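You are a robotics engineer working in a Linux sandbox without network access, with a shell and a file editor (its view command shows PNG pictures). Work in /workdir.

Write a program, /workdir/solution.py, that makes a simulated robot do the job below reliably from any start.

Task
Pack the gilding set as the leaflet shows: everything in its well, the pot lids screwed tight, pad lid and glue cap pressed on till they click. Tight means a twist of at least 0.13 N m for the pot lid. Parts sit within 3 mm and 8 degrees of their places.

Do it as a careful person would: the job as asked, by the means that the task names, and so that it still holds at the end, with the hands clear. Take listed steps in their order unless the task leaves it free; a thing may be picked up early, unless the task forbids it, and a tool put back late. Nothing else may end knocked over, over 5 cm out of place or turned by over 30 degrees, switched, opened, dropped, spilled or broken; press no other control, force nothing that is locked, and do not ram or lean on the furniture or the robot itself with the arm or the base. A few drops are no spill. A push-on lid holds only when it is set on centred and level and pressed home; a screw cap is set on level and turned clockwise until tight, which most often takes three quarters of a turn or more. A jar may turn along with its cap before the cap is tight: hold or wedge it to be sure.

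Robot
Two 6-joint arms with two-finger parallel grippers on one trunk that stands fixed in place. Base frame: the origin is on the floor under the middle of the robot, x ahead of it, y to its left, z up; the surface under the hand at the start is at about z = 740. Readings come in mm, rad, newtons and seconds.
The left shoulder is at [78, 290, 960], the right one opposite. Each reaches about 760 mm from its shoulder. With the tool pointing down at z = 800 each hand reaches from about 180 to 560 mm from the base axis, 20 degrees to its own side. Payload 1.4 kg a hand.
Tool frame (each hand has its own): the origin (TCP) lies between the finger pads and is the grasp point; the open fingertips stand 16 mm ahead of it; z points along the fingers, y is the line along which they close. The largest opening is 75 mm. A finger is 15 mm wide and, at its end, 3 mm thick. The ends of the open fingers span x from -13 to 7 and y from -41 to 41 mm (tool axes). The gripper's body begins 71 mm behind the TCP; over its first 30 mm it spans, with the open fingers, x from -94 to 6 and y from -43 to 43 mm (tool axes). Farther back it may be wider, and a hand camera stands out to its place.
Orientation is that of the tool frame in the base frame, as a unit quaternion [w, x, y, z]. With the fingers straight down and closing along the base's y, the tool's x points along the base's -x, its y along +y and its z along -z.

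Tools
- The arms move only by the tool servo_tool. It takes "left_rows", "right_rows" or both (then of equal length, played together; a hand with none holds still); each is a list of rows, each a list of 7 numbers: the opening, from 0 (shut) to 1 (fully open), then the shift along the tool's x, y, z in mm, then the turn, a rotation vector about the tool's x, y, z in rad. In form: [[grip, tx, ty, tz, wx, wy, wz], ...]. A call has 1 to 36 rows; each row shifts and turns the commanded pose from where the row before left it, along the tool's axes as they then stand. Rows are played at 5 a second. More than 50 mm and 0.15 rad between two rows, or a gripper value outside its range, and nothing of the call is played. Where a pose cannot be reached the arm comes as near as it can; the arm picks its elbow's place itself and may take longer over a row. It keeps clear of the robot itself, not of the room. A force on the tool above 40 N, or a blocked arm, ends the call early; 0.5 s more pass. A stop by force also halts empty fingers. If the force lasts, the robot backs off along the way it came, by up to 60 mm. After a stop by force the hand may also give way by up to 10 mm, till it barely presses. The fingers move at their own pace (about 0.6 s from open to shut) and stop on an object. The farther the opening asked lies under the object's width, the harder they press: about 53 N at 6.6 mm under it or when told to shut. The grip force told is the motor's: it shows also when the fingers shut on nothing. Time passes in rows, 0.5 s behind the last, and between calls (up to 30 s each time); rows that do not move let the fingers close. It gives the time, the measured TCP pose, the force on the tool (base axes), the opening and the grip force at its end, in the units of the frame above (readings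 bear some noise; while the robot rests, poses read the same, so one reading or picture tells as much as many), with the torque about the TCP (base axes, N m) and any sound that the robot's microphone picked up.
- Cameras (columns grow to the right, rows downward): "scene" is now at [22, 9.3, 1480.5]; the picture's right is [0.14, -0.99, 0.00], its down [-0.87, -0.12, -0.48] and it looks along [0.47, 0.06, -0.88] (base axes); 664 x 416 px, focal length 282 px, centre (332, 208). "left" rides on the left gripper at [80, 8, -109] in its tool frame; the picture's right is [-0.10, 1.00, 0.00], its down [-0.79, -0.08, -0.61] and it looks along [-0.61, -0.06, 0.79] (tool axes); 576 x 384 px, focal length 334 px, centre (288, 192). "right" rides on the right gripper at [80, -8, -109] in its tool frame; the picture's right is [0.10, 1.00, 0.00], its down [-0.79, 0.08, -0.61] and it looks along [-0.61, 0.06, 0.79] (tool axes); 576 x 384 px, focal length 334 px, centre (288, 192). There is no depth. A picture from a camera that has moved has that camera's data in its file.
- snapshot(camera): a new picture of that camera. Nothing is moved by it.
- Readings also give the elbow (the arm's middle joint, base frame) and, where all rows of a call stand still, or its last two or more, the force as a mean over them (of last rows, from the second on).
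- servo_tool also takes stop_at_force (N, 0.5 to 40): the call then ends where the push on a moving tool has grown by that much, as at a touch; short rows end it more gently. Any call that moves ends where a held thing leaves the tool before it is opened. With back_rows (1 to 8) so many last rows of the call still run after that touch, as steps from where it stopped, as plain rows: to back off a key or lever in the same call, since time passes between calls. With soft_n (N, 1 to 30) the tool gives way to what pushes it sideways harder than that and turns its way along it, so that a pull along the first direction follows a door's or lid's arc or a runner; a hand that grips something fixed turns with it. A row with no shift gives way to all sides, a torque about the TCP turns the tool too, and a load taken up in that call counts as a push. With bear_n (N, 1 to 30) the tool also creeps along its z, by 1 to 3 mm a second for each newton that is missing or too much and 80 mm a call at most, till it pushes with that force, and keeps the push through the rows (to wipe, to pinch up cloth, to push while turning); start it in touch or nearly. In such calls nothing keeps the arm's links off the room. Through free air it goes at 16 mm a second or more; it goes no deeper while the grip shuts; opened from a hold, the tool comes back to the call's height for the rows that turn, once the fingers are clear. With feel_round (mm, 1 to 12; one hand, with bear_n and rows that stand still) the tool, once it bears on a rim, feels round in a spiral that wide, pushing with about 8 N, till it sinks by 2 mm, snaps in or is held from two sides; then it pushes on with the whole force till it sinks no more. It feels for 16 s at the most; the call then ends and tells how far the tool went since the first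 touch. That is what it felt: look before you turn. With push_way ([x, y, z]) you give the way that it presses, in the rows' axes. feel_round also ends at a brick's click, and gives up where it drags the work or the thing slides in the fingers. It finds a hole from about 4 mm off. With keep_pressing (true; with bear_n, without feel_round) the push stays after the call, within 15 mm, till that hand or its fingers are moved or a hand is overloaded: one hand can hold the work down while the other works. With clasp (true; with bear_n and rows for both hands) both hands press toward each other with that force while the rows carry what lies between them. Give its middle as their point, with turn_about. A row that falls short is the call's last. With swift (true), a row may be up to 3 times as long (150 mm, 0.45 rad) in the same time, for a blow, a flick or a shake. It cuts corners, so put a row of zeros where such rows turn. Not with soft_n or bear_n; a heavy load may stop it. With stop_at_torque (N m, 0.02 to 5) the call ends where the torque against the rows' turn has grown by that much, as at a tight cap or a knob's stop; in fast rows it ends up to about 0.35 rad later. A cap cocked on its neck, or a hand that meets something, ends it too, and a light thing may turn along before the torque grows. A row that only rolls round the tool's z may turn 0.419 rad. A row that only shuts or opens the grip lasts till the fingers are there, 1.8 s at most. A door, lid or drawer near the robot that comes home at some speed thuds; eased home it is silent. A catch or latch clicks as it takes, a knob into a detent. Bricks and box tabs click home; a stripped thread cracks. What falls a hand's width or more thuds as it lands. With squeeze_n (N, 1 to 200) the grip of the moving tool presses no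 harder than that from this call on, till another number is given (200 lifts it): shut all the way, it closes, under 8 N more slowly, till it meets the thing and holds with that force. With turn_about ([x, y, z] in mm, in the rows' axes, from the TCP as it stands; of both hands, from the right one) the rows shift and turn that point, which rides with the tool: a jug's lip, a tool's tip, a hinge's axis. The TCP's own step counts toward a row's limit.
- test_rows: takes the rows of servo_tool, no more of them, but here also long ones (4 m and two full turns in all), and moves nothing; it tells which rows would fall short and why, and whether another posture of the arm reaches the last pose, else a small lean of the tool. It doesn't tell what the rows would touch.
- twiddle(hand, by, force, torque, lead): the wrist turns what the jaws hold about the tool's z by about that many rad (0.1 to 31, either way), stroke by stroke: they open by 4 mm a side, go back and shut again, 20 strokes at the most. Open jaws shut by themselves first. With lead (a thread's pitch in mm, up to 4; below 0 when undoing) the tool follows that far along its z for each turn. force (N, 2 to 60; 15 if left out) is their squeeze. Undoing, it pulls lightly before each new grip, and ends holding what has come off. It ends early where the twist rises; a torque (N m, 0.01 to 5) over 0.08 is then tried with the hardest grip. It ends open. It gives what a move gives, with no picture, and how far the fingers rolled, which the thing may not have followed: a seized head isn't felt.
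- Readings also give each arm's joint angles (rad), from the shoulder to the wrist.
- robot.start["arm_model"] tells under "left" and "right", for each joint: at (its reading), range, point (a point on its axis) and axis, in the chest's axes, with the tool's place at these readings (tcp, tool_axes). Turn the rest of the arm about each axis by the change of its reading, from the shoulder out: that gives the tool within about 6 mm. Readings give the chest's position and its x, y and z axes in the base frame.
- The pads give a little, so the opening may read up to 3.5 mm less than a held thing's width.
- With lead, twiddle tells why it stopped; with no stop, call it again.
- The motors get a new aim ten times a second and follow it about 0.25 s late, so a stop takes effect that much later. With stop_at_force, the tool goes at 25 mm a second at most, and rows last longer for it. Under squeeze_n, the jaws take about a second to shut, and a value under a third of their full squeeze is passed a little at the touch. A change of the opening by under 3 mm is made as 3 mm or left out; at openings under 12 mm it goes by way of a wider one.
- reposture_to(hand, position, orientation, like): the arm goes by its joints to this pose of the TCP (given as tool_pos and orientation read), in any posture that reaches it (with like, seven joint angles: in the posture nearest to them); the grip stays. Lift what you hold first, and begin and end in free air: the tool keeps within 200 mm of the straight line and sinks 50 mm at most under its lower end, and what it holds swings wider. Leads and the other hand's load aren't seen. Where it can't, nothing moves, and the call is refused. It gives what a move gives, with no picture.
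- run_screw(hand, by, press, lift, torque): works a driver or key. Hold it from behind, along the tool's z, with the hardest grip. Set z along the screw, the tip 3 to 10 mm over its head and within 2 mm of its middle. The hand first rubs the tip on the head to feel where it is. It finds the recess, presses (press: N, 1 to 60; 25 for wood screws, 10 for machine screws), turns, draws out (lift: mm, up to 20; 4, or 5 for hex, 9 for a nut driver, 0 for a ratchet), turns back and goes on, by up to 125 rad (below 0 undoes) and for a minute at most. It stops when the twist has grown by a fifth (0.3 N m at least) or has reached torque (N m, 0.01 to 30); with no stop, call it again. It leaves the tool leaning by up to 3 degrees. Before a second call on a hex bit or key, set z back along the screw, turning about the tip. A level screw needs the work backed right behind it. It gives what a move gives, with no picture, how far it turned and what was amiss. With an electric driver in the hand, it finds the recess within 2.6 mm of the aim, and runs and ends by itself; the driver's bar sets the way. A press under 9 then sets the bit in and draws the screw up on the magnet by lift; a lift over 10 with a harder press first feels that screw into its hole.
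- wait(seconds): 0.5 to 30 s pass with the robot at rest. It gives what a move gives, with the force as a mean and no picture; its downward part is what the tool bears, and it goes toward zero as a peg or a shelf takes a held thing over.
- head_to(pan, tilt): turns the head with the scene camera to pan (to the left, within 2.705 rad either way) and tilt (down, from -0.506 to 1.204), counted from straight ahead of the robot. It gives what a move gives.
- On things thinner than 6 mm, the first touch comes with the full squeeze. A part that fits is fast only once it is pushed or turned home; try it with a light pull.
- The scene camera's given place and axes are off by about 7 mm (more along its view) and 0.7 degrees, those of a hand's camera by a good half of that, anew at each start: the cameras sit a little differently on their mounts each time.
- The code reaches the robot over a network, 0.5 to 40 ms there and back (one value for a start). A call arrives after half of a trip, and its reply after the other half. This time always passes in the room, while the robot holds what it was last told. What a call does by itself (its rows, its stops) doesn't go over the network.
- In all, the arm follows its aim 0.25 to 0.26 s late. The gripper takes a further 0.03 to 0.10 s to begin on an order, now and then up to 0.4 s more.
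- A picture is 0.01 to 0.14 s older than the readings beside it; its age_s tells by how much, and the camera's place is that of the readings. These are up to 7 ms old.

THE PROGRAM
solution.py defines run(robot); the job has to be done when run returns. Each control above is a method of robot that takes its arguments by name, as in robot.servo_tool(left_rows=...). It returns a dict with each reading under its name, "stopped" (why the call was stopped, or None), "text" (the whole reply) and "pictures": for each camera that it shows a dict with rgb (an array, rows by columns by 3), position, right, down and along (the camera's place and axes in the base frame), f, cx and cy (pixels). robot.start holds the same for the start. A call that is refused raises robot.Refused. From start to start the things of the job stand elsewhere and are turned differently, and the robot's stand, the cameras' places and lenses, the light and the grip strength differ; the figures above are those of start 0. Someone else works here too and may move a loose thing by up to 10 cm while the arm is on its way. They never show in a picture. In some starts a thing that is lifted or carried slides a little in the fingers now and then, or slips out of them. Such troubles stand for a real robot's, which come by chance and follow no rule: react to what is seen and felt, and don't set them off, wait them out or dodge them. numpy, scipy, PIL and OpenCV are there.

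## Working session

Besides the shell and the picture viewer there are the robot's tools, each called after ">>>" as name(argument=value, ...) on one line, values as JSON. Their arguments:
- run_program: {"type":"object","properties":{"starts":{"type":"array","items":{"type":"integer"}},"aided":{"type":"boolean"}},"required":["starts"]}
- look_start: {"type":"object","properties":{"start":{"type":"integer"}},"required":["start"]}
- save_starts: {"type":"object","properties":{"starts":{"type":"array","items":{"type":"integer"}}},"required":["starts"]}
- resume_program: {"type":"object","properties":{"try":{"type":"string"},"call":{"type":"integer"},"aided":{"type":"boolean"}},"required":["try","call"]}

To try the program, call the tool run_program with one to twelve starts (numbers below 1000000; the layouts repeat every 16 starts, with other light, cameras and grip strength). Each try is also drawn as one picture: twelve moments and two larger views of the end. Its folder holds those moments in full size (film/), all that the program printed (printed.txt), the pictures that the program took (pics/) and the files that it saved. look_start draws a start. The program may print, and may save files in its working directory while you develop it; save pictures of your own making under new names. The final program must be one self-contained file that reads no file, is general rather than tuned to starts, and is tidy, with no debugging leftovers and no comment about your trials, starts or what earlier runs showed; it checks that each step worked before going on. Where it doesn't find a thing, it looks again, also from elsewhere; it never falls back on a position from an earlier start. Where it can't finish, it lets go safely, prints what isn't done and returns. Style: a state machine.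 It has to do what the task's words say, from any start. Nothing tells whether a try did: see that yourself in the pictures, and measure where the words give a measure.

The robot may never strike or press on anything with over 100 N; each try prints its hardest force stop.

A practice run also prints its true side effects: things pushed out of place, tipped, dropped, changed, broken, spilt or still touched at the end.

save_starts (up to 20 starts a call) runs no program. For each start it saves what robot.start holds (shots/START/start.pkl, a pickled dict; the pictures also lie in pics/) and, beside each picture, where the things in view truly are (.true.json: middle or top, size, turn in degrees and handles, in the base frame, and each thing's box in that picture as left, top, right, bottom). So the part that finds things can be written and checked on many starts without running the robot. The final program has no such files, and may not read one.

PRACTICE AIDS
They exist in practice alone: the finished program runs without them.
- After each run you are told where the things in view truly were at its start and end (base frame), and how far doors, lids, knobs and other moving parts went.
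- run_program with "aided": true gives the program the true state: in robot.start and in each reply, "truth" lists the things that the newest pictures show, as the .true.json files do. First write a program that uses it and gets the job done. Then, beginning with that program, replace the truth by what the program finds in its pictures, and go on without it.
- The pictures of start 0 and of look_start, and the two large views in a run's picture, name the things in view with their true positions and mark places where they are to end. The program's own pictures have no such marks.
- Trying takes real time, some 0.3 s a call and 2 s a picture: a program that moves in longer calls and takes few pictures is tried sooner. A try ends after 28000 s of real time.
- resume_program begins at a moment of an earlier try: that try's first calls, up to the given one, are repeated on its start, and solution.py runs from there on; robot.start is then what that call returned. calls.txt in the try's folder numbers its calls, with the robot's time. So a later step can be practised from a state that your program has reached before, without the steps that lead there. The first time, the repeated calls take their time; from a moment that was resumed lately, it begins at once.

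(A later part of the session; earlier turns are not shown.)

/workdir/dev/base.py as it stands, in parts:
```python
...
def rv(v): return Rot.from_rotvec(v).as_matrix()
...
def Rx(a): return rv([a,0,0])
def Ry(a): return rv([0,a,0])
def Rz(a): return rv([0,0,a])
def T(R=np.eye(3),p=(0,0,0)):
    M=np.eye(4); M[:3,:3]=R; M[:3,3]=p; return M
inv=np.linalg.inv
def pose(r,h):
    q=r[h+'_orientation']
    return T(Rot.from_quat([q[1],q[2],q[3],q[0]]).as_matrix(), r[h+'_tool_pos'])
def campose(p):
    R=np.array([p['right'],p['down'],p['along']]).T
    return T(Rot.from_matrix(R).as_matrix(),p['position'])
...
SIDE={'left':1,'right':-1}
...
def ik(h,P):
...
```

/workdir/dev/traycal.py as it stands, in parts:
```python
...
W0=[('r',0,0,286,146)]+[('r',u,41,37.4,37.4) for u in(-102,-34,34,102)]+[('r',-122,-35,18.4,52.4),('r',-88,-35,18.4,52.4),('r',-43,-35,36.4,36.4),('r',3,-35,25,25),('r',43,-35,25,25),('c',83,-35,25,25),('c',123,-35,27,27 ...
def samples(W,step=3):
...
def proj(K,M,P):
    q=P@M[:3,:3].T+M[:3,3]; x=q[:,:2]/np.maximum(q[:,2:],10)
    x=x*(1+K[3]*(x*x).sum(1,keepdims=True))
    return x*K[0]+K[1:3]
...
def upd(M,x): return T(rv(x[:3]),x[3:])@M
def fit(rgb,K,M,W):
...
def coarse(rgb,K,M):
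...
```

View /workdir/v/a.png

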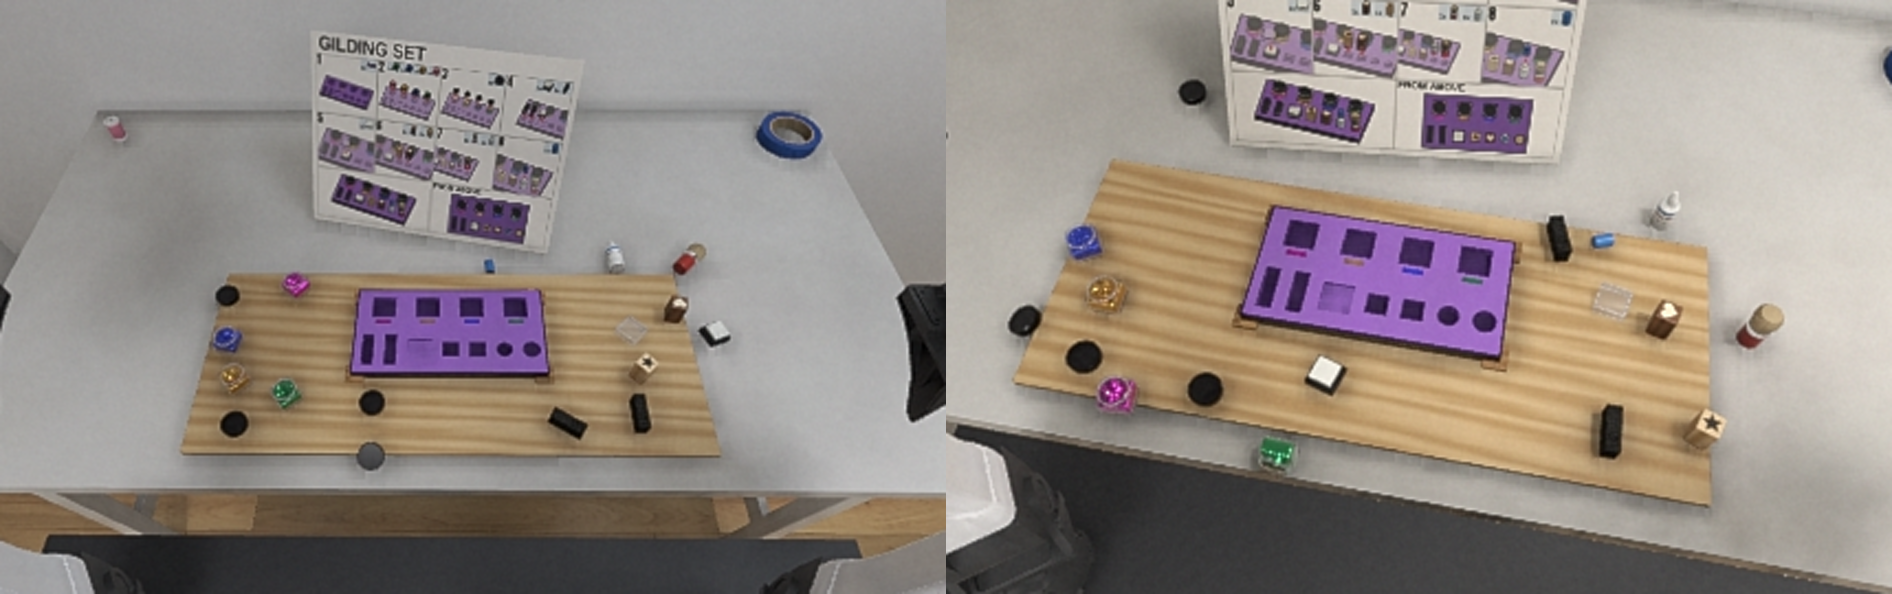

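```bash
cd /workdir/dev; cat > em3.py <<'EOF'
from traycal import *
out=pickle.load(open('/workdir/dev/tr3.pkl','rb'))
V,side,E,X0=pickle.load(open('fm.pkl','rb'))
def frames(h,q):
    s=SIDE[h]; F=[T(Rz(-s*q[0]),[60,300*s,960])]
    F.append(F[-1]@T(Ry(q[1]),[20,0,0])); F.append(F[-1]@T(Ry(q[2]-.2402),[0,0,264])); F.append(F[-1]@T(Ry(q[3]+.2402),[0,0,252.2]))
    F.append(F[-1]@T(Rx(-s*(q[4]-np.pi/2)),[0,0,73.9])); F.append(F[-1]@T(Rz(-s*q[5])))
    return F,F[-1]@T(p=[44,0,166.4])
def torq(h,q):
    s=SIDE[h]; F,P=frames(h,q)
    ax=[F[0][:3,2]*-s,F[1][:3,1],F[2][:3,1],F[3][:3,1],F[4][:3,0]*-s,F[5][:3,2]*-s]
    com=[None,(F[1]@[0,0,130,1])[:3],(F[2]@[0,0,125,1])[:3],(F[3]@[0,0,55,1])[:3],(F[4]@[0,0,10,1])[:3],(F[5]@[5,0,75,1])[:3]]
    m=[0,1.4,1.0,.45,.4,.75]
    return np.array([sum(np.cross(com[j]-F[i][:3,3],[0,0,-m[j]*9.81e-3])@ax[i] for j in range(max(i,1),6)) for i in range(6)])
for g in sorted({o['g'] for o in out}):
    O=[o for o in out if o['g']==g and o['m'][2].sum()>200]; h=g[1]
    e=E[g[0][9:],h]; X=T(p=[3.2,.5*SIDE[h],1.5])@X0[h]@T(rv(e[:3]),e[3:])
    Xg=np.mean([inv(pose(e['r'],e['cam']))@campose(e['pic']) for e in pickle.load(open(f'/workdir/runs/{g[0]}/log.pkl','rb')) if e['tag']=='grip' and e['cam']==h],0)
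    print(g)
    rows=[]
    for o in O:
        Pm=campose(o['e']['pic'])@inv(Xg); Pt=o['TR']@inv(o['M'])@inv(X)
        q=ik(h,Pm)[0]; qt=ik(h,Pt)[0]; assert abs(frames(h,q)[1]-Pm).max()<.05
        rows.append((q,qt,torq(h,q)))
    if g[0].endswith('14') or h=='right':
      for q,qt,t in rows: print('  ',q,'d',np.degrees(qt-q),'tau',t[1:])
EOF
python3 em3.py
```

```text
('005_start0', 'left')
('005_start0', 'right')
   [0.42 0.58 1.32 0.87 1.53 0.35] d [ 0.71  0.23 -0.16  0.84  2.37 -0.65] tau [10.39  5.75  0.59  0.03 -0.01]
   [0.58 0.52 1.72 0.69 1.8  1.07] d [ 0.52  0.29 -0.18  0.82  2.45 -0.52] tau [ 9.3   5.07  0.34 -0.1  -0.  ]
   [0.65 0.65 1.37 0.85 1.53 0.04] d [ 0.41  0.45 -0.35  0.88  2.6  -0.66] tau [10.62  5.5   0.42  0.02 -0.  ]
   [0.6  0.8  1.32 1.05 1.41 1.8 ] d [ 0.7   0.52 -0.66  0.9   2.68 -0.54] tau [11.03  4.89 -0.05  0.13  0.  ]
   [0.55 0.53 1.39 1.09 1.62 0.43] d [ 0.82  0.33 -0.34  0.86  2.39 -0.39] tau [ 9.66  5.33  0.18 -0.02 -0.  ]
   [0.63 0.67 1.2  0.97 1.88 0.62] d [ 0.57  0.38 -0.26  0.81  2.46 -0.65] tau [10.93  5.64  0.46 -0.15  0.  ]
   [0.55 0.81 1.27 0.91 1.33 1.81] d [ 0.71  0.46 -0.48  0.88  2.7  -0.66] tau [11.41  5.23  0.24  0.17 -0.  ]
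   [0.6  0.63 1.47 0.73 1.57 0.09] d [ 0.4   0.4  -0.28  0.91  2.4  -0.7 ] tau [10.44  5.43  0.47  0.   -0.  ]
   [0.78 0.58 1.41 0.84 1.77 0.4 ] d [ 0.56  0.55 -0.22  0.77  2.5  -0.79] tau [10.23  5.59  0.49 -0.1   0.  ]
   [ 0.59  0.8   1.1   0.73  1.67 -0.24] d [ 0.63  0.84 -1.26  1.63  2.33 -0.85] tau [12.04  5.94  0.77 -0.06  0.01]
   [0.49 0.66 1.37 1.19 1.44 1.42] d [ 0.86  0.31 -0.26  0.47  2.6  -0.35] tau [10.16  4.91 -0.14  0.11  0.  ]
   [0.83 0.66 1.28 0.87 1.76 0.94] d [ 0.55  0.7  -0.49  0.97  2.66 -0.72] tau [10.9   5.67  0.53 -0.08 -0.01]
   [0.86 0.7  1.33 0.82 1.9  1.02] d [ 0.49  0.66 -0.43  0.97  2.62 -0.77] tau [11.02  5.51  0.45 -0.16 -0.  ]
   [ 0.52  0.51  1.44  0.72  1.47 -0.01] d [ 0.68  0.29 -0.32  1.1   2.46 -0.76] tau [10.05  5.85  0.72  0.05 -0.  ]
   [0.51 0.63 1.58 0.55 1.56 0.61] d [ 0.65  0.29 -0.25  0.92  2.45 -0.73] tau [10.38  5.35  0.58  0.03 -0.01]
   [0.64 0.57 1.45 0.66 1.72 0.41] d [ 0.68  0.44 -0.24  0.95  2.54 -0.71] tau [10.37  5.78  0.71 -0.07 -0.  ]
('005_start14', 'left')
   [ 0.54  0.59  1.4   0.63  1.42 -0.16] d [-1.02  2.18 -2.76  4.54 -0.09  0.39] tau [10.66  5.9   0.8   0.07 -0.  ]
   [ 0.63  0.63  1.53  0.62  1.55 -0.38] d [-1.54  1.91 -2.45  4.38  0.02  0.21] tau [10.44  5.44  0.56 -0.    0.  ]
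   [ 0.83  0.87  1.17  0.94  1.35 -0.22] d [-1.36  2.14 -2.73  4.8   0.76  0.27] tau [11.79  5.28  0.23  0.12 -0.01]
   [0.56 0.99 1.04 1.01 1.29 0.98] d [-0.83  3.04 -5.06  5.85  0.59  0.67] tau [12.34  5.21  0.15  0.19 -0.01]
   [0.6  0.56 1.41 1.06 1.75 1.12] d [-1.11  2.04 -2.33  3.6   0.35  0.72] tau [ 9.81  5.29  0.17 -0.07 -0.  ]
   [0.73 0.65 1.42 0.81 1.84 1.17] d [-1.28  2.   -2.32  3.66  0.1   0.32] tau [10.56  5.41  0.4  -0.12 -0.  ]
   [ 0.57  0.35  1.83  0.58  1.33 -0.54] d [-1.31  1.96 -2.03  4.15  0.1   0.19] tau [8.35 5.43 0.59 0.11 0.  ]
   [ 0.46  0.82  1.19  1.04  1.5  -0.32] d [-1.21  2.95 -4.71  5.57  0.35  0.62] tau [11.42  5.21  0.13  0.03 -0.  ]
   [ 0.56  0.73  1.28  0.77  1.41 -0.06] d [-1.21  2.37 -3.29  4.93  0.19  0.4 ] tau [11.31  5.65  0.56  0.09 -0.  ]
   [0.89 0.55 1.6  0.63 1.87 1.01] d [-1.52  1.61 -1.15  2.97  0.01 -0.06] tau [ 9.9   5.48  0.58 -0.13 -0.01]
   [0.81 0.87 1.05 1.3  1.78 0.49] d [-1.07  1.92 -2.36  3.47  0.74  0.67] tau [11.5   4.99 -0.16 -0.1   0.01]
   [ 0.86  0.43  1.73  0.44  1.54 -0.02] d [-1.54  1.55 -0.95  3.39  0.02  0.04] tau [ 9.23  5.7   0.83  0.01 -0.  ]
   [0.68 0.52 1.6  0.76 1.69 1.28] d [-1.01  1.92 -2.07  3.58  0.28  0.38] tau [ 9.59  5.38  0.43 -0.04 -0.01]
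('005_start14', 'right')
   [0.75 0.74 1.28 1.15 1.88 1.77] d [-0.97  0.77 -0.77  1.19 -1.52 -2.94] tau [10.78  5.04 -0.03 -0.15 -0.  ]
   [0.61 0.57 1.71 0.74 1.54 0.44] d [-0.8   0.62 -0.51  1.25 -1.27 -3.  ] tau [ 9.39  4.77  0.15  0.04 -0.  ]
   [0.86 0.71 1.43 0.78 2.06 0.8 ] d [-1.02  0.77 -0.47  1.13 -1.49 -3.16] tau [10.77  5.24  0.32 -0.25  0.01]
   [0.74 0.7  1.54 0.68 1.95 1.18] d [-0.78  0.78 -0.55  1.14 -1.52 -3.17] tau [10.54  5.07  0.35 -0.18 -0.  ]
   [ 0.43  0.78  1.2   1.04  1.19 -0.69] d [-0.88  1.18 -1.85  2.23 -1.29 -3.11] tau [11.28  5.3   0.19  0.19 -0.01]
   [0.96 0.95 0.85 1.04 1.72 0.13] d [-0.84  1.17 -1.05  1.56 -1.24 -3.19] tau [12.59  5.63  0.45 -0.08  0.  ]
   [0.93 0.56 1.46 1.   2.08 1.65] d [-0.83  0.69 -0.09  0.87 -1.43 -2.99] tau [ 9.8   5.25  0.19 -0.25 -0.01]
   [0.64 1.12 0.74 1.43 1.5  1.53] d [-0.83  1.61 -2.59  1.93 -1.23 -2.88] tau [12.59  4.94 -0.24  0.08  0.01]
   [0.73 0.69 1.46 0.56 1.58 0.16] d [-0.99  0.79 -0.61  1.51 -1.37 -3.27] tau [10.99  5.56  0.67 -0.   -0.  ]
   [0.83 0.95 0.94 1.17 1.72 0.96] d [-1.06  1.02 -1.12  1.52 -1.3  -3.07] tau [12.2   5.27  0.1  -0.06  0.  ]
   [0.6  0.85 1.03 1.09 1.37 0.24] d [-0.75  0.94 -1.28  1.82 -1.2  -3.04] tau [11.83  5.4   0.23  0.13 -0.01]
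   [ 0.6   1.16  0.58  1.37  1.49 -0.24] d [-0.88  2.5  -4.46  3.44 -1.27 -3.01] tau [13.01  5.2   0.03  0.04 -0.  ]
   [0.58 1.05 0.77 1.15 1.39 1.88] d [-0.87  2.45 -4.21  3.49 -1.61 -3.1 ] tau [12.87  5.46  0.28  0.14 -0.  ]
   [0.47 1.15 0.63 1.44 1.29 1.19] d [-0.65  1.13 -2.    1.66 -1.09 -2.66] tau [12.81  5.04 -0.14  0.19 -0.  ]
```

```bash
cd /workdir/dev; cat > em4.py <<'EOF'
exec(open('em3.py').read().split('for g in sorted')[0])
def cols(h,q):
    s=SIDE[h]; F,P=frames(h,q); p=P[:3,3]
    ax=[F[0][:3,2]*-s,F[1][:3,1],F[2][:3,1],F[3][:3,1],F[4][:3,0]*-s,F[5][:3,2]*-s]
    J=np.array([np.r_[np.cross(a,p-f[:3,3]),a] for a,f in zip(ax,F)]).T
    t=torq(h,q); C={}
    C['off']=J*np.radians(2)
    C['base']=np.vstack([np.eye(3),np.zeros((3,3))])*5
    C['basetilt']=np.array([np.r_[np.cross(a,p-F[0][:3,3]),a] for a in np.eye(3)[:2]]).T*np.radians(.5)
    C['flex']=J[:,1:5]*t[1:5]*np.radians([.1,.2,.5,.5])
    C['back']=J[:,3:5]*np.tanh(t[3:5]/.05)*np.radians(.3)
    C['gain']=J*(q-[.6,.7,1.3,.9,1.57,.5])*.01
    C['link']=np.array([np.r_[F[i][:3,2],0,0,0] for i in(1,2,3)]).T*2
    C['tool']=np.vstack([P[:3,:3],np.zeros((3,3))])*1
    C['toolrot']=np.vstack([np.zeros((3,3)),P[:3,:3]])*np.radians(.5)
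    C['twist']=np.array([np.r_[np.cross(F[i][:3,k],p-F[i][:3,3]),F[i][:3,k]] for i,k in((1,0),(1,2),(2,0),(2,2),(3,2),(4,1))]).T*np.radians(.3)
    return C
D={}
for g in sorted({o['g'] for o in out}):
    O=[o for o in out if o['g']==g and o['m'][2].sum()>200]; h=g[1]
    e=E[g[0][9:],h]; X=T(p=[3.2,.5*SIDE[h],1.5])@X0[h]@T(rv(e[:3]),e[3:])
    Xg=np.mean([inv(pose(e['r'],e['cam']))@campose(e['pic']) for e in pickle.load(open(f'/workdir/runs/{g[0]}/log.pkl','rb')) if e['tag']=='grip' and e['cam']==h],0)
    D[g]=[]
    for o in O:
        Pm=campose(o['e']['pic'])@inv(Xg); Pt=o['TR']@inv(o['M'])@inv(X)
        D[g].append((cols(h,ik(h,Pm)[0]),np.r_[Pt[:3,3]-Pm[:3,3],vr(Pt[:3,:3]@Pm[:3,:3].T)]))
w=np.array([2,2,2,500,500,500.])
def ev(names,show=False):
    R=[]
    for g,d in D.items():
        A=np.array([np.hstack([c[n] for n in names])*w[:,None] for c,y in d]); Y=np.array([y*w for c,y in d])
        for i in range(len(d)):
            a=np.delete(A,i,0).reshape(-1,A.shape[2]); y=np.delete(Y,i,0).ravel()
            x=np.linalg.solve(a.T@a+np.eye(a.shape[1]),a.T@y); R.append((Y[i]-A[i]@x)/w)
        if show:
            k=0
            for n in names: m=d[0][0][n].shape[1]; print('   ',g,n,x[k:k+m]); k+=m
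    R=np.array(R); print(names,R[:,:3].std(0),np.degrees(R[:,3:].std(0)))
ev(['off']); b=['off','base']; ev(b)
for n in ['basetilt','flex','back','gain','link','tool','toolrot','twist']: ev(b+[n])
ev(b+['flex','back','tool','toolrot']);ev(b+['basetilt','flex','back','gain','link','tool','toolrot','twist'],True)
EOF
python3 em4.py
```

```text
['off'] [1.13 1.65 1.18] [0.2  0.23 0.15]
['off', 'base'] [0.82 1.17 1.02] [0.18 0.19 0.15]
['off', 'base', 'basetilt'] [0.71 1.17 0.5 ] [0.15 0.19 0.12]
['off', 'base', 'flex'] [0.68 1.02 1.02] [0.15 0.13 0.15]
['off', 'base', 'back'] [0.75 1.07 1.  ] [0.16 0.13 0.15]
['off', 'base', 'gain'] [0.71 0.97 1.01] [0.15 0.15 0.15]
['off', 'base', 'link'] [0.68 1.05 1.02] [0.18 0.19 0.15]
['off', 'base', 'tool'] [0.75 0.89 0.97] [0.18 0.19 0.15]
['off', 'base', 'toolrot'] [0.81 1.17 1.01] [0.17 0.19 0.15]
['off', 'base', 'twist'] [0.8  1.18 1.03] [0.18 0.18 0.13]
['off', 'base', 'flex', 'back', 'tool', 'toolrot'] [0.72 0.86 1.  ] [0.15 0.11 0.15]
    ('005_start0', 'left') off [ 0.06 -0.07 -0.05  0.57  0.53  0.09]
    ('005_start0', 'left') base [ 0.55 -0.05 -0.83]
    ('005_start0', 'left') basetilt [-0.09 -1.56]
    ('005_start0', 'left') flex [0.4  0.07 0.69 0.12]
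    ('005_start0', 'left') back [0.13 0.44]
    ('005_start0', 'left') gain [-1.3   0.31  0.34  0.07 -0.44 -0.05]
    ('005_start0', 'left') link [-0.11  0.    0.13]
    ('005_start0', 'left') tool [ 0.45 -0.46 -0.57]
    ('005_start0', 'left') toolrot [ 0.12 -0.11  0.15]
    ('005_start0', 'left') twist [ 0.83  0.34  0.1  -0.12 -0.06  0.26]
    ('005_start0', 'right') off [ 0.2   0.21  0.36  0.17  0.85 -0.34]
    ('005_start0', 'right') base [ 0.39  0.43 -0.23]
    ('005_start0', 'right') basetilt [-0.41 -1.84]
    ('005_start0', 'right') flex [-0.07 -0.12  0.68 -0.1 ]
    ('005_start0', 'right') back [0.17 0.37]
    ('005_start0', 'right') gain [-0.74  0.41 -0.12 -0.2   0.18 -0.2 ]
    ('005_start0', 'right') link [0.35 0.09 0.08]
    ('005_start0', 'right') tool [ 0.44 -0.4   0.21]
    ('005_start0', 'right') toolrot [-0.23 -0.12  0.07]
    ('005_start0', 'right') twist [-0.54 -0.8  -0.19  0.42 -0.2   0.86]
    ('005_start14', 'left') off [ 0.06  0.4   0.27  1.26 -0.17  0.81]
    ('005_start14', 'left') base [ 2.4   0.53 -0.23]
    ('005_start14', 'left') basetilt [ 0.51 -2.11]
    ('005_start14', 'left') flex [-0.18  0.2   0.43  0.15]
    ('005_start14', 'left') back [0.66 0.12]
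    ('005_start14', 'left') gain [ 0.02  0.12 -0.36 -0.2  -0.14 -0.12]
    ('005_start14', 'left') link [ 0.58  0.36 -0.39]
    ('005_start14', 'left') tool [ 1.64 -0.1   1.04]
    ('005_start14', 'left') toolrot [ 0.16  0.19 -0.16]
    ('005_start14', 'left') twist [-0.12  1.29 -0.1  -0.34  0.43  0.64]
    ('005_start14', 'right') off [-0.32  0.03 -0.06  0.45 -0.99 -1.24]
    ('005_start14', 'right') base [ 0.74 -0.25 -0.2 ]
    ('005_start14', 'right') basetilt [-0.41 -1.62]
    ('005_start14', 'right') flex [0.24 0.55 0.72 0.23]
    ('005_start14', 'right') back [ 0.45 -0.13]
    ('005_start14', 'right') gain [-0.28  0.17  0.25  0.19 -0.71  0.  ]
    ('005_start14', 'right') link [0.42 0.44 0.66]
    ('005_start14', 'right') tool [ 0.55 -0.23 -0.09]
    ('005_start14', 'right') toolrot [ 0.17  0.09 -0.22]
    ('005_start14', 'right') twist [ 0.04  0.14 -0.26 -0.03 -0.16 -0.01]
['off', 'base', 'basetilt', 'flex', 'back', 'gain', 'link', 'tool', 'toolrot', 'twist'] [0.67 0.8  0.42] [0.08 0.13 0.12]
```

```bash
cd /workdir/dev; cat > ba2.py <<'EOF'
from traycal import *
out=pickle.load(open('/workdir/dev/tr3.pkl','rb'))
Wn=np.array([[0,0,286,146],[-102.84,40.4,37.4,37.4],[-34.29,40.4,37.4,37.4],[34.29,40.4,37.4,37.4],[102.84,40.4,37.4,37.4],[-122.79,-35.45,18.15,52.55],[-88.57,-35.45,18.15,52.55],[-44.26,-35.45,36.5,36.5],[2.03,-35.45,25.25,25.25],[42.29,-35.45,25.25,25.25],[82.54,-35.45,25.15,25.15],[122.79,-35.45,27.15,27.15]])
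W=[[w[0],*(n*.9965)] for w,n in zip(W0,Wn)]
K=np.array([334.3,287.5,191.5,0])
for run,c in(('006_start1',(482,0)),('006_start4',(432,100))):
    TR=T(Rz(-np.pi/2),[*c,768])
    for e in pickle.load(open(f'/workdir/runs/{run}/log.pkl','rb')):
        if e['tag']!='tray': continue
        p=e['pic']; M=coarse(p['rgb'],K,inv(campose(p))@TR); M,m=fit(p['rgb'],K,M,W)
        if m is not None: out.append(dict(run=run,e=e,M=M,m=m,K=K,TR=TR,g=(run,e['cam'])))
for it in range(3):
    P,N,I,U=samples(W)
    for o in out: o['M'],o['m']=fit(o['e']['pic']['rgb'],K,o['M'],W)
    nW=len(W)*4; nK=6
    W_=np.array([w[1:] for w in W],float)
    def f(x):
        Wn=W_+x[:nW].reshape(-1,4); Wn[0,:2]=0; Wn[1,0]=-102.5; Wn[4,0]=102.5; Wn[4,1]=Wn[1,1]
        P=np.c_[Wn[I,:2]+U*Wn[I,2:],(I==0)*x[nW+5]]; f.Wn=Wn
        return np.concatenate([((proj(K+x[nW:nW+4]*[1,1,1,0],upd(o['M'],x[nW+nK+6*i:][:6]),P[o['m'][2]])-o['m'][0][o['m'][2]])*o['m'][1][o['m'][2]]).sum(1)+x[nW+4] for i,o in enumerate(out)])
    x=np.zeros(nW+nK+6*len(out))
    for k in range(4):
        r=f(x); J=np.zeros((len(r),len(x)))
        for j in range(nW+nK):
            d=np.zeros(len(x)); d[j]=1e-4; J[:,j]=(f(x+d)-r)/1e-4
        idx=np.concatenate([[i]*o['m'][2].sum() for i,o in enumerate(out)])
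        for j in range(6):
            d=np.zeros(len(x)); d[nW+nK+j::6]=1e-5; J[np.arange(len(r)),nW+nK+6*idx+j]=(f(x+d)-r)/1e-5
        w=1/np.sqrt(1+(r/.3)**2); J=J*w[:,None]
        x-=np.linalg.solve(J.T@J+1e-4*np.eye(len(x)),J.T@(r*w))
    print(f(x).std(),x[nW:nW+nK]); Wn=f.Wn
    for w,n in zip(W,Wn): w[1:]=n
    for i,o in enumerate(out): o['M']=upd(o['M'],x[nW+nK+6*i:][:6])
print(Wn)
for o in out: o['M'],o['m']=fit(o['e']['pic']['rgb'],K,o['M'],W)
print(np.mean([o['m'][3][o['m'][2]].std() for o in out]))
pickle.dump(out,open('/workdir/dev/tr4.pkl','wb'))
EOF
python3 ba2.py; sed -i 's/tr3.pkl/tr4.pkl/' em3.py; python3 em4.py | grep -v -e flex\ \\[ -e back\ \\[ -e gain\ \\[ -e link\ \\[ -e twist\ \\[ -e toolrot\ \\[ -e 'off \['
```

```text
0.14542045949628565 [-0.04 -0.08  0.17  0.   -0.13 -0.24]
0.14347198375553422 [-0.05 -0.08  0.15  0.   -0.13 -0.23]
0.14366554942149706 [-0.05 -0.08  0.15  0.   -0.13 -0.23]
[[   0.      0.    285.64  144.93]
 [-102.5    40.15   37.42   37.44]
 [ -34.18   40.14   37.4    37.4 ]
 [  34.16   40.14   37.39   37.41]
 [ 102.5    40.15   37.42   37.42]
 [-122.57  -35.2    18.29   52.48]
 [ -88.41  -35.2    18.29   52.47]
 [ -44.19  -35.26   36.54   36.55]
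 [   2.01  -35.23   25.34   25.35]
 [  42.19  -35.24   25.32   25.32]
 [  82.39  -35.23   25.24   25.22]
 [ 122.58  -35.25   27.25   27.22]]
0.14258137777639435
['off'] [1.15 1.61 1.09] [0.19 0.18 0.16]
['off', 'base'] [0.85 1.11 0.82] [0.16 0.12 0.15]
['off', 'base', 'basetilt'] [0.8  1.11 0.51] [0.14 0.12 0.13]
['off', 'base', 'flex'] [0.69 1.   0.8 ] [0.15 0.09 0.15]
['off', 'base', 'back'] [0.78 1.06 0.81] [0.17 0.09 0.16]
['off', 'base', 'gain'] [0.74 0.99 0.79] [0.16 0.1  0.15]
['off', 'base', 'link'] [0.7  1.   0.78] [0.16 0.12 0.15]
['off', 'base', 'tool'] [0.77 0.83 0.74] [0.16 0.12 0.15]
['off', 'base', 'toolrot'] [0.8  1.12 0.78] [0.16 0.11 0.15]
['off', 'base', 'twist'] [0.83 1.14 0.83] [0.16 0.12 0.14]
['off', 'base', 'flex', 'back', 'tool', 'toolrot'] [0.71 0.91 0.78] [0.16 0.07 0.16]
    ('005_start0', 'left') base [ 0.71  0.07 -0.48]
    ('005_start0', 'left') basetilt [ 0.   -0.96]
    ('005_start0', 'left') tool [ 0.61 -0.45 -0.73]
    ('005_start0', 'right') base [ 0.59  0.3  -0.11]
    ('005_start0', 'right') basetilt [-0.07 -1.54]
    ('005_start0', 'right') tool [ 0.55 -0.44  0.18]
    ('005_start14', 'left') base [ 2.51  0.56 -0.09]
    ('005_start14', 'left') basetilt [ 0.31 -1.64]
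    ('005_start14', 'left') tool [ 1.76 -0.11  0.56]
    ('005_start14', 'right') base [ 0.71  0.01 -0.36]
    ('005_start14', 'right') basetilt [-0.53 -1.  ]
    ('005_start14', 'right') tool [ 0.58 -0.3  -0.23]
    ('006_start1', 'left') base [-0.25 -0.34 -0.14]
    ('006_start1', 'left') basetilt [ 0.58 -1.74]
    ('006_start1', 'left') tool [ 1.    0.79 -0.07]
    ('006_start1', 'right') base [ 0.7  -0.6  -0.03]
    ('006_start1', 'right') basetilt [-0.28 -0.63]
    ('006_start1', 'right') tool [-0.37  0.96 -0.55]
    ('006_start4', 'left') base [-0.44 -0.55 -0.06]
    ('006_start4', 'left') basetilt [ 0.16 -0.78]
    ('006_start4', 'left') tool [ 0.1  0.2 -0.1]
    ('006_start4', 'right') base [-0.57 -0.04 -0.26]
    ('006_start4', 'right') basetilt [-0.64 -0.77]
    ('006_start4', 'right') tool [ 0.74 -0.51  0.16]
['off', 'base', 'basetilt', 'flex', 'back', 'gain', 'link', 'tool', 'toolrot', 'twist'] [0.68 0.86 0.37] [0.1  0.07 0.14]
```

```bash
cd /workdir/dev; python3 -c "
from base import *
np.set_printoptions(precision=1,suppress=True,linewidth=170)
for run,h in (('005_start0','left'),('005_start14','right')):
  L=[e for e in pickle.load(open(f'/workdir/runs/{run}/log.pkl','rb')) if e['tag']=='tray' and e['cam']==h]
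  for a,b in zip(L,L[1:]):
    qc=ik(h,b['cmd'][h])[0]; q=np.delete(b['r'][h+'_joint angles'],2); q0=np.delete(a['r'][h+'_joint angles'],2)
    X=inv(pose(b['r'],h))@campose(b['pic'])
    print(np.sign(q-q0).astype(int),(q-qc)*1000,(ik(h,pose(b['r'],h))[0]-q)*1000,X[:3,3])
"
```

```text
[ 1  1 -1  1  1 -1] [-4.3 -5.5 -5.7  4.4 -5.   4.1] [ 0.1  2.  -1.9  3.   0.5  0.9] [  79.4    7.6 -109. ]
[-1  1 -1  1 -1  1] [ 3.2 -8.9  9.4 -7.   6.1 -3.6] [-0.8 -0.8  2.4 -1.9 -0.7 -0.6] [  79.6    7.1 -109.4]
[ 1 -1  1 -1  1  1] [ 1.9 -1.  -8.1  5.7 -3.  -0.6] [-0.5 -0.4  0.3 -2.3  1.  -1.1] [  80.5    7.1 -109.4]
[-1 -1  1 -1 -1 -1] [ 1.2 -2.1 11.5 -8.2  0.7  0.5] [ 0.9 -0.7  1.6 -1.6  2.2  1.2] [  79.5    7.7 -109.4]
[ 1  1 -1  1  1  1] [ -0.9  -8.5   9.4 -13.3  -5.8  -6.5] [-0.4  0.9 -2.8  2.2  0.6  0.1] [  80.     7.3 -109.4]
[-1 -1  1  1  1  1] [ 5.4  0.2  7.6 -1.3  1.  -0.9] [-0.1  0.1 -0.3 -1.9  0.7  0.9] [  80.5    7.6 -109.4]
[ 1 -1  1 -1 -1 -1] [-1.4 15.7 -8.7  6.7  1.3  3.1] [-0.   0.9  0.1  0.1 -0.4  0.3] [  80.4    7.2 -109. ]
[-1  1 -1  1  1 -1] [ 1.7 -7.2  1.8 -3.2  0.3  7.4] [ 0.4  1.1 -2.   3.1 -0.4 -0.2] [  79.7    7.4 -109.1]
[ 1 -1  1 -1 -1 -1] [ -2.4  14.4 -11.3   3.3   3.2   0.6] [ 0.1  0.  -0.5 -0.8  0.   0.4] [  79.5    7.8 -109.3]
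[ 1 -1  1 -1  1  1] [ 3.9  9.  -4.8  3.6 -3.4 -4.5] [-0.1  0.1 -3.   1.8 -0.   0.3] [  79.5    7.8 -109.1]
[-1 -1  1 -1 -1  1] [ 0.5  7.3 -5.7  5.8 -0.6 -6.7] [-0.2 -0.6  1.  -1.2 -0.4 -1.1] [  79.7    7.1 -109.4]
[ 1  1 -1  1 -1  1] [-5.3 -7.6 -1.9  4.2  1.9 -8.7] [-0.1  1.3  0.8 -0.5  1.4  0.4] [  80.4    7.  -109.7]
[-1  1 -1  1  1 -1] [  3.8 -13.8  17.1 -10.2  -0.7   3.7] [-0.6  1.1 -0.5  0.8 -2.1 -0. ] [  79.7    7.1 -109.2]
[-1 -1  1 -1  1 -1] [ 0.3  7.  -1.6 -1.3 -4.1 -3.9] [-0.5 -0.1 -0.7  1.8 -0.1  1. ] [  79.7    7.3 -108.9]
[-1  1 -1  1 -1 -1] [ 4.4 -7.3  8.4 -5.1  4.6  3.8] [-0.7 -0.6  2.7 -1.8  0.2 -0.5] [  79.6    7.5 -109.2]
[-1 -1  1 -1 -1 -1] [ 1.7  1.6  3.8 -0.2  0.1  1.1] [-0.5 -0.3  0.7 -1.1  0.5 -0. ] [  79.3   -8.  -110.9]
[ 1  1 -1  1  1  1] [ -3.1 -14.9  20.3 -16.9  -2.9  -3.3] [ 0.8  0.1 -1.3  2.5 -1.  -0.6] [  79.1   -8.2 -110. ]
[-1 -1  1 -1 -1  1] [ 2.1  5.1  2.5 -1.8  5.3 -7.6] [-0.4  0.3 -0.4  1.2 -0.6 -1.5] [  79.5   -7.5 -110.5]
[-1  1 -1  1 -1 -1] [  0.1  -9.8   9.3 -11.2   5.9   6.3] [ 0.8  0.9 -1.6  2.  -0.1  0.1] [  79.8   -8.1 -110.9]
[ 1  1 -1  1  1  1] [ -0.7 -15.   14.9 -12.3  -4.7  -5.3] [ 0.9  0.1 -1.1  0.8  1.5 -1.3] [  79.7   -8.4 -110.4]
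[-1  1 -1  1 -1  1] [ -2.  -14.6  20.  -11.3   1.9  -7.2] [-0.   0.7 -1.6 -0.8  0.9 -0.9] [  79.8   -7.8 -110.7]
[ 1 -1  1 -1  1  1] [ -0.1  -3.8  13.9 -12.5  -4.4  -7.6] [ 0.2  0.   2.  -2.5 -0.1  1.7] [  78.8   -7.4 -110.2]
[-1  1 -1  1 -1 -1] [  3.3 -17.7  23.6 -14.4   9.4   6.7] [-0.2  0.6 -2.5  0.5  0.5  0.7] [  80.1   -8.1 -110.5]
[ 1 -1  1 -1  1 -1] [-2.9  4.8  1.   4.5  3.1  6.3] [-0.3  0.8 -1.  -0.3 -0.  -0.9] [  79.3   -8.1 -110.5]
[ 1  1 -1  1  1  1] [ -2.9 -11.   12.5  -7.6   0.4  -9.4] [-0.3  2.9 -2.4  1.1  0.   1.9] [  79.5   -8.2 -110.6]
[-1 -1  1 -1 -1 -1] [  1.3 -10.2   8.7  -2.4   4.5   4.4] [-0.8  1.7 -3.8  2.1 -0.9 -0.4] [  79.6   -7.9 -110.5]
[-1  1 -1  1  1 -1] [ -1.2 -16.7  16.6  -9.7  -3.    0.6] [ 0.2 -3.3  8.4 -4.9  0.2  1.2] [  79.6   -8.3 -110.5]
[ 1 -1  1 -1  1  1] [-5.   0.6  0.8  3.5 -8.9 -5.6] [ 0.8 -1.   2.6 -2.4  1.6  0.2] [  78.9   -8.1 -110.2]
[-1  1 -1  1 -1  1] [  0.6 -15.7  19.   -9.7  -0.3 -10.3] [ 0.1  0.6 -3.2  0.4  1.5  1.1] [  79.8   -7.2 -110.9]
[-1  1 -1  1 -1 -1] [ 0.1 -8.6  4.8 -4.1 -0.4 -1. ] [-0.2  1.5 -2.4  3.  -0.5  0.9] [  80.    -7.6 -110.8]
```

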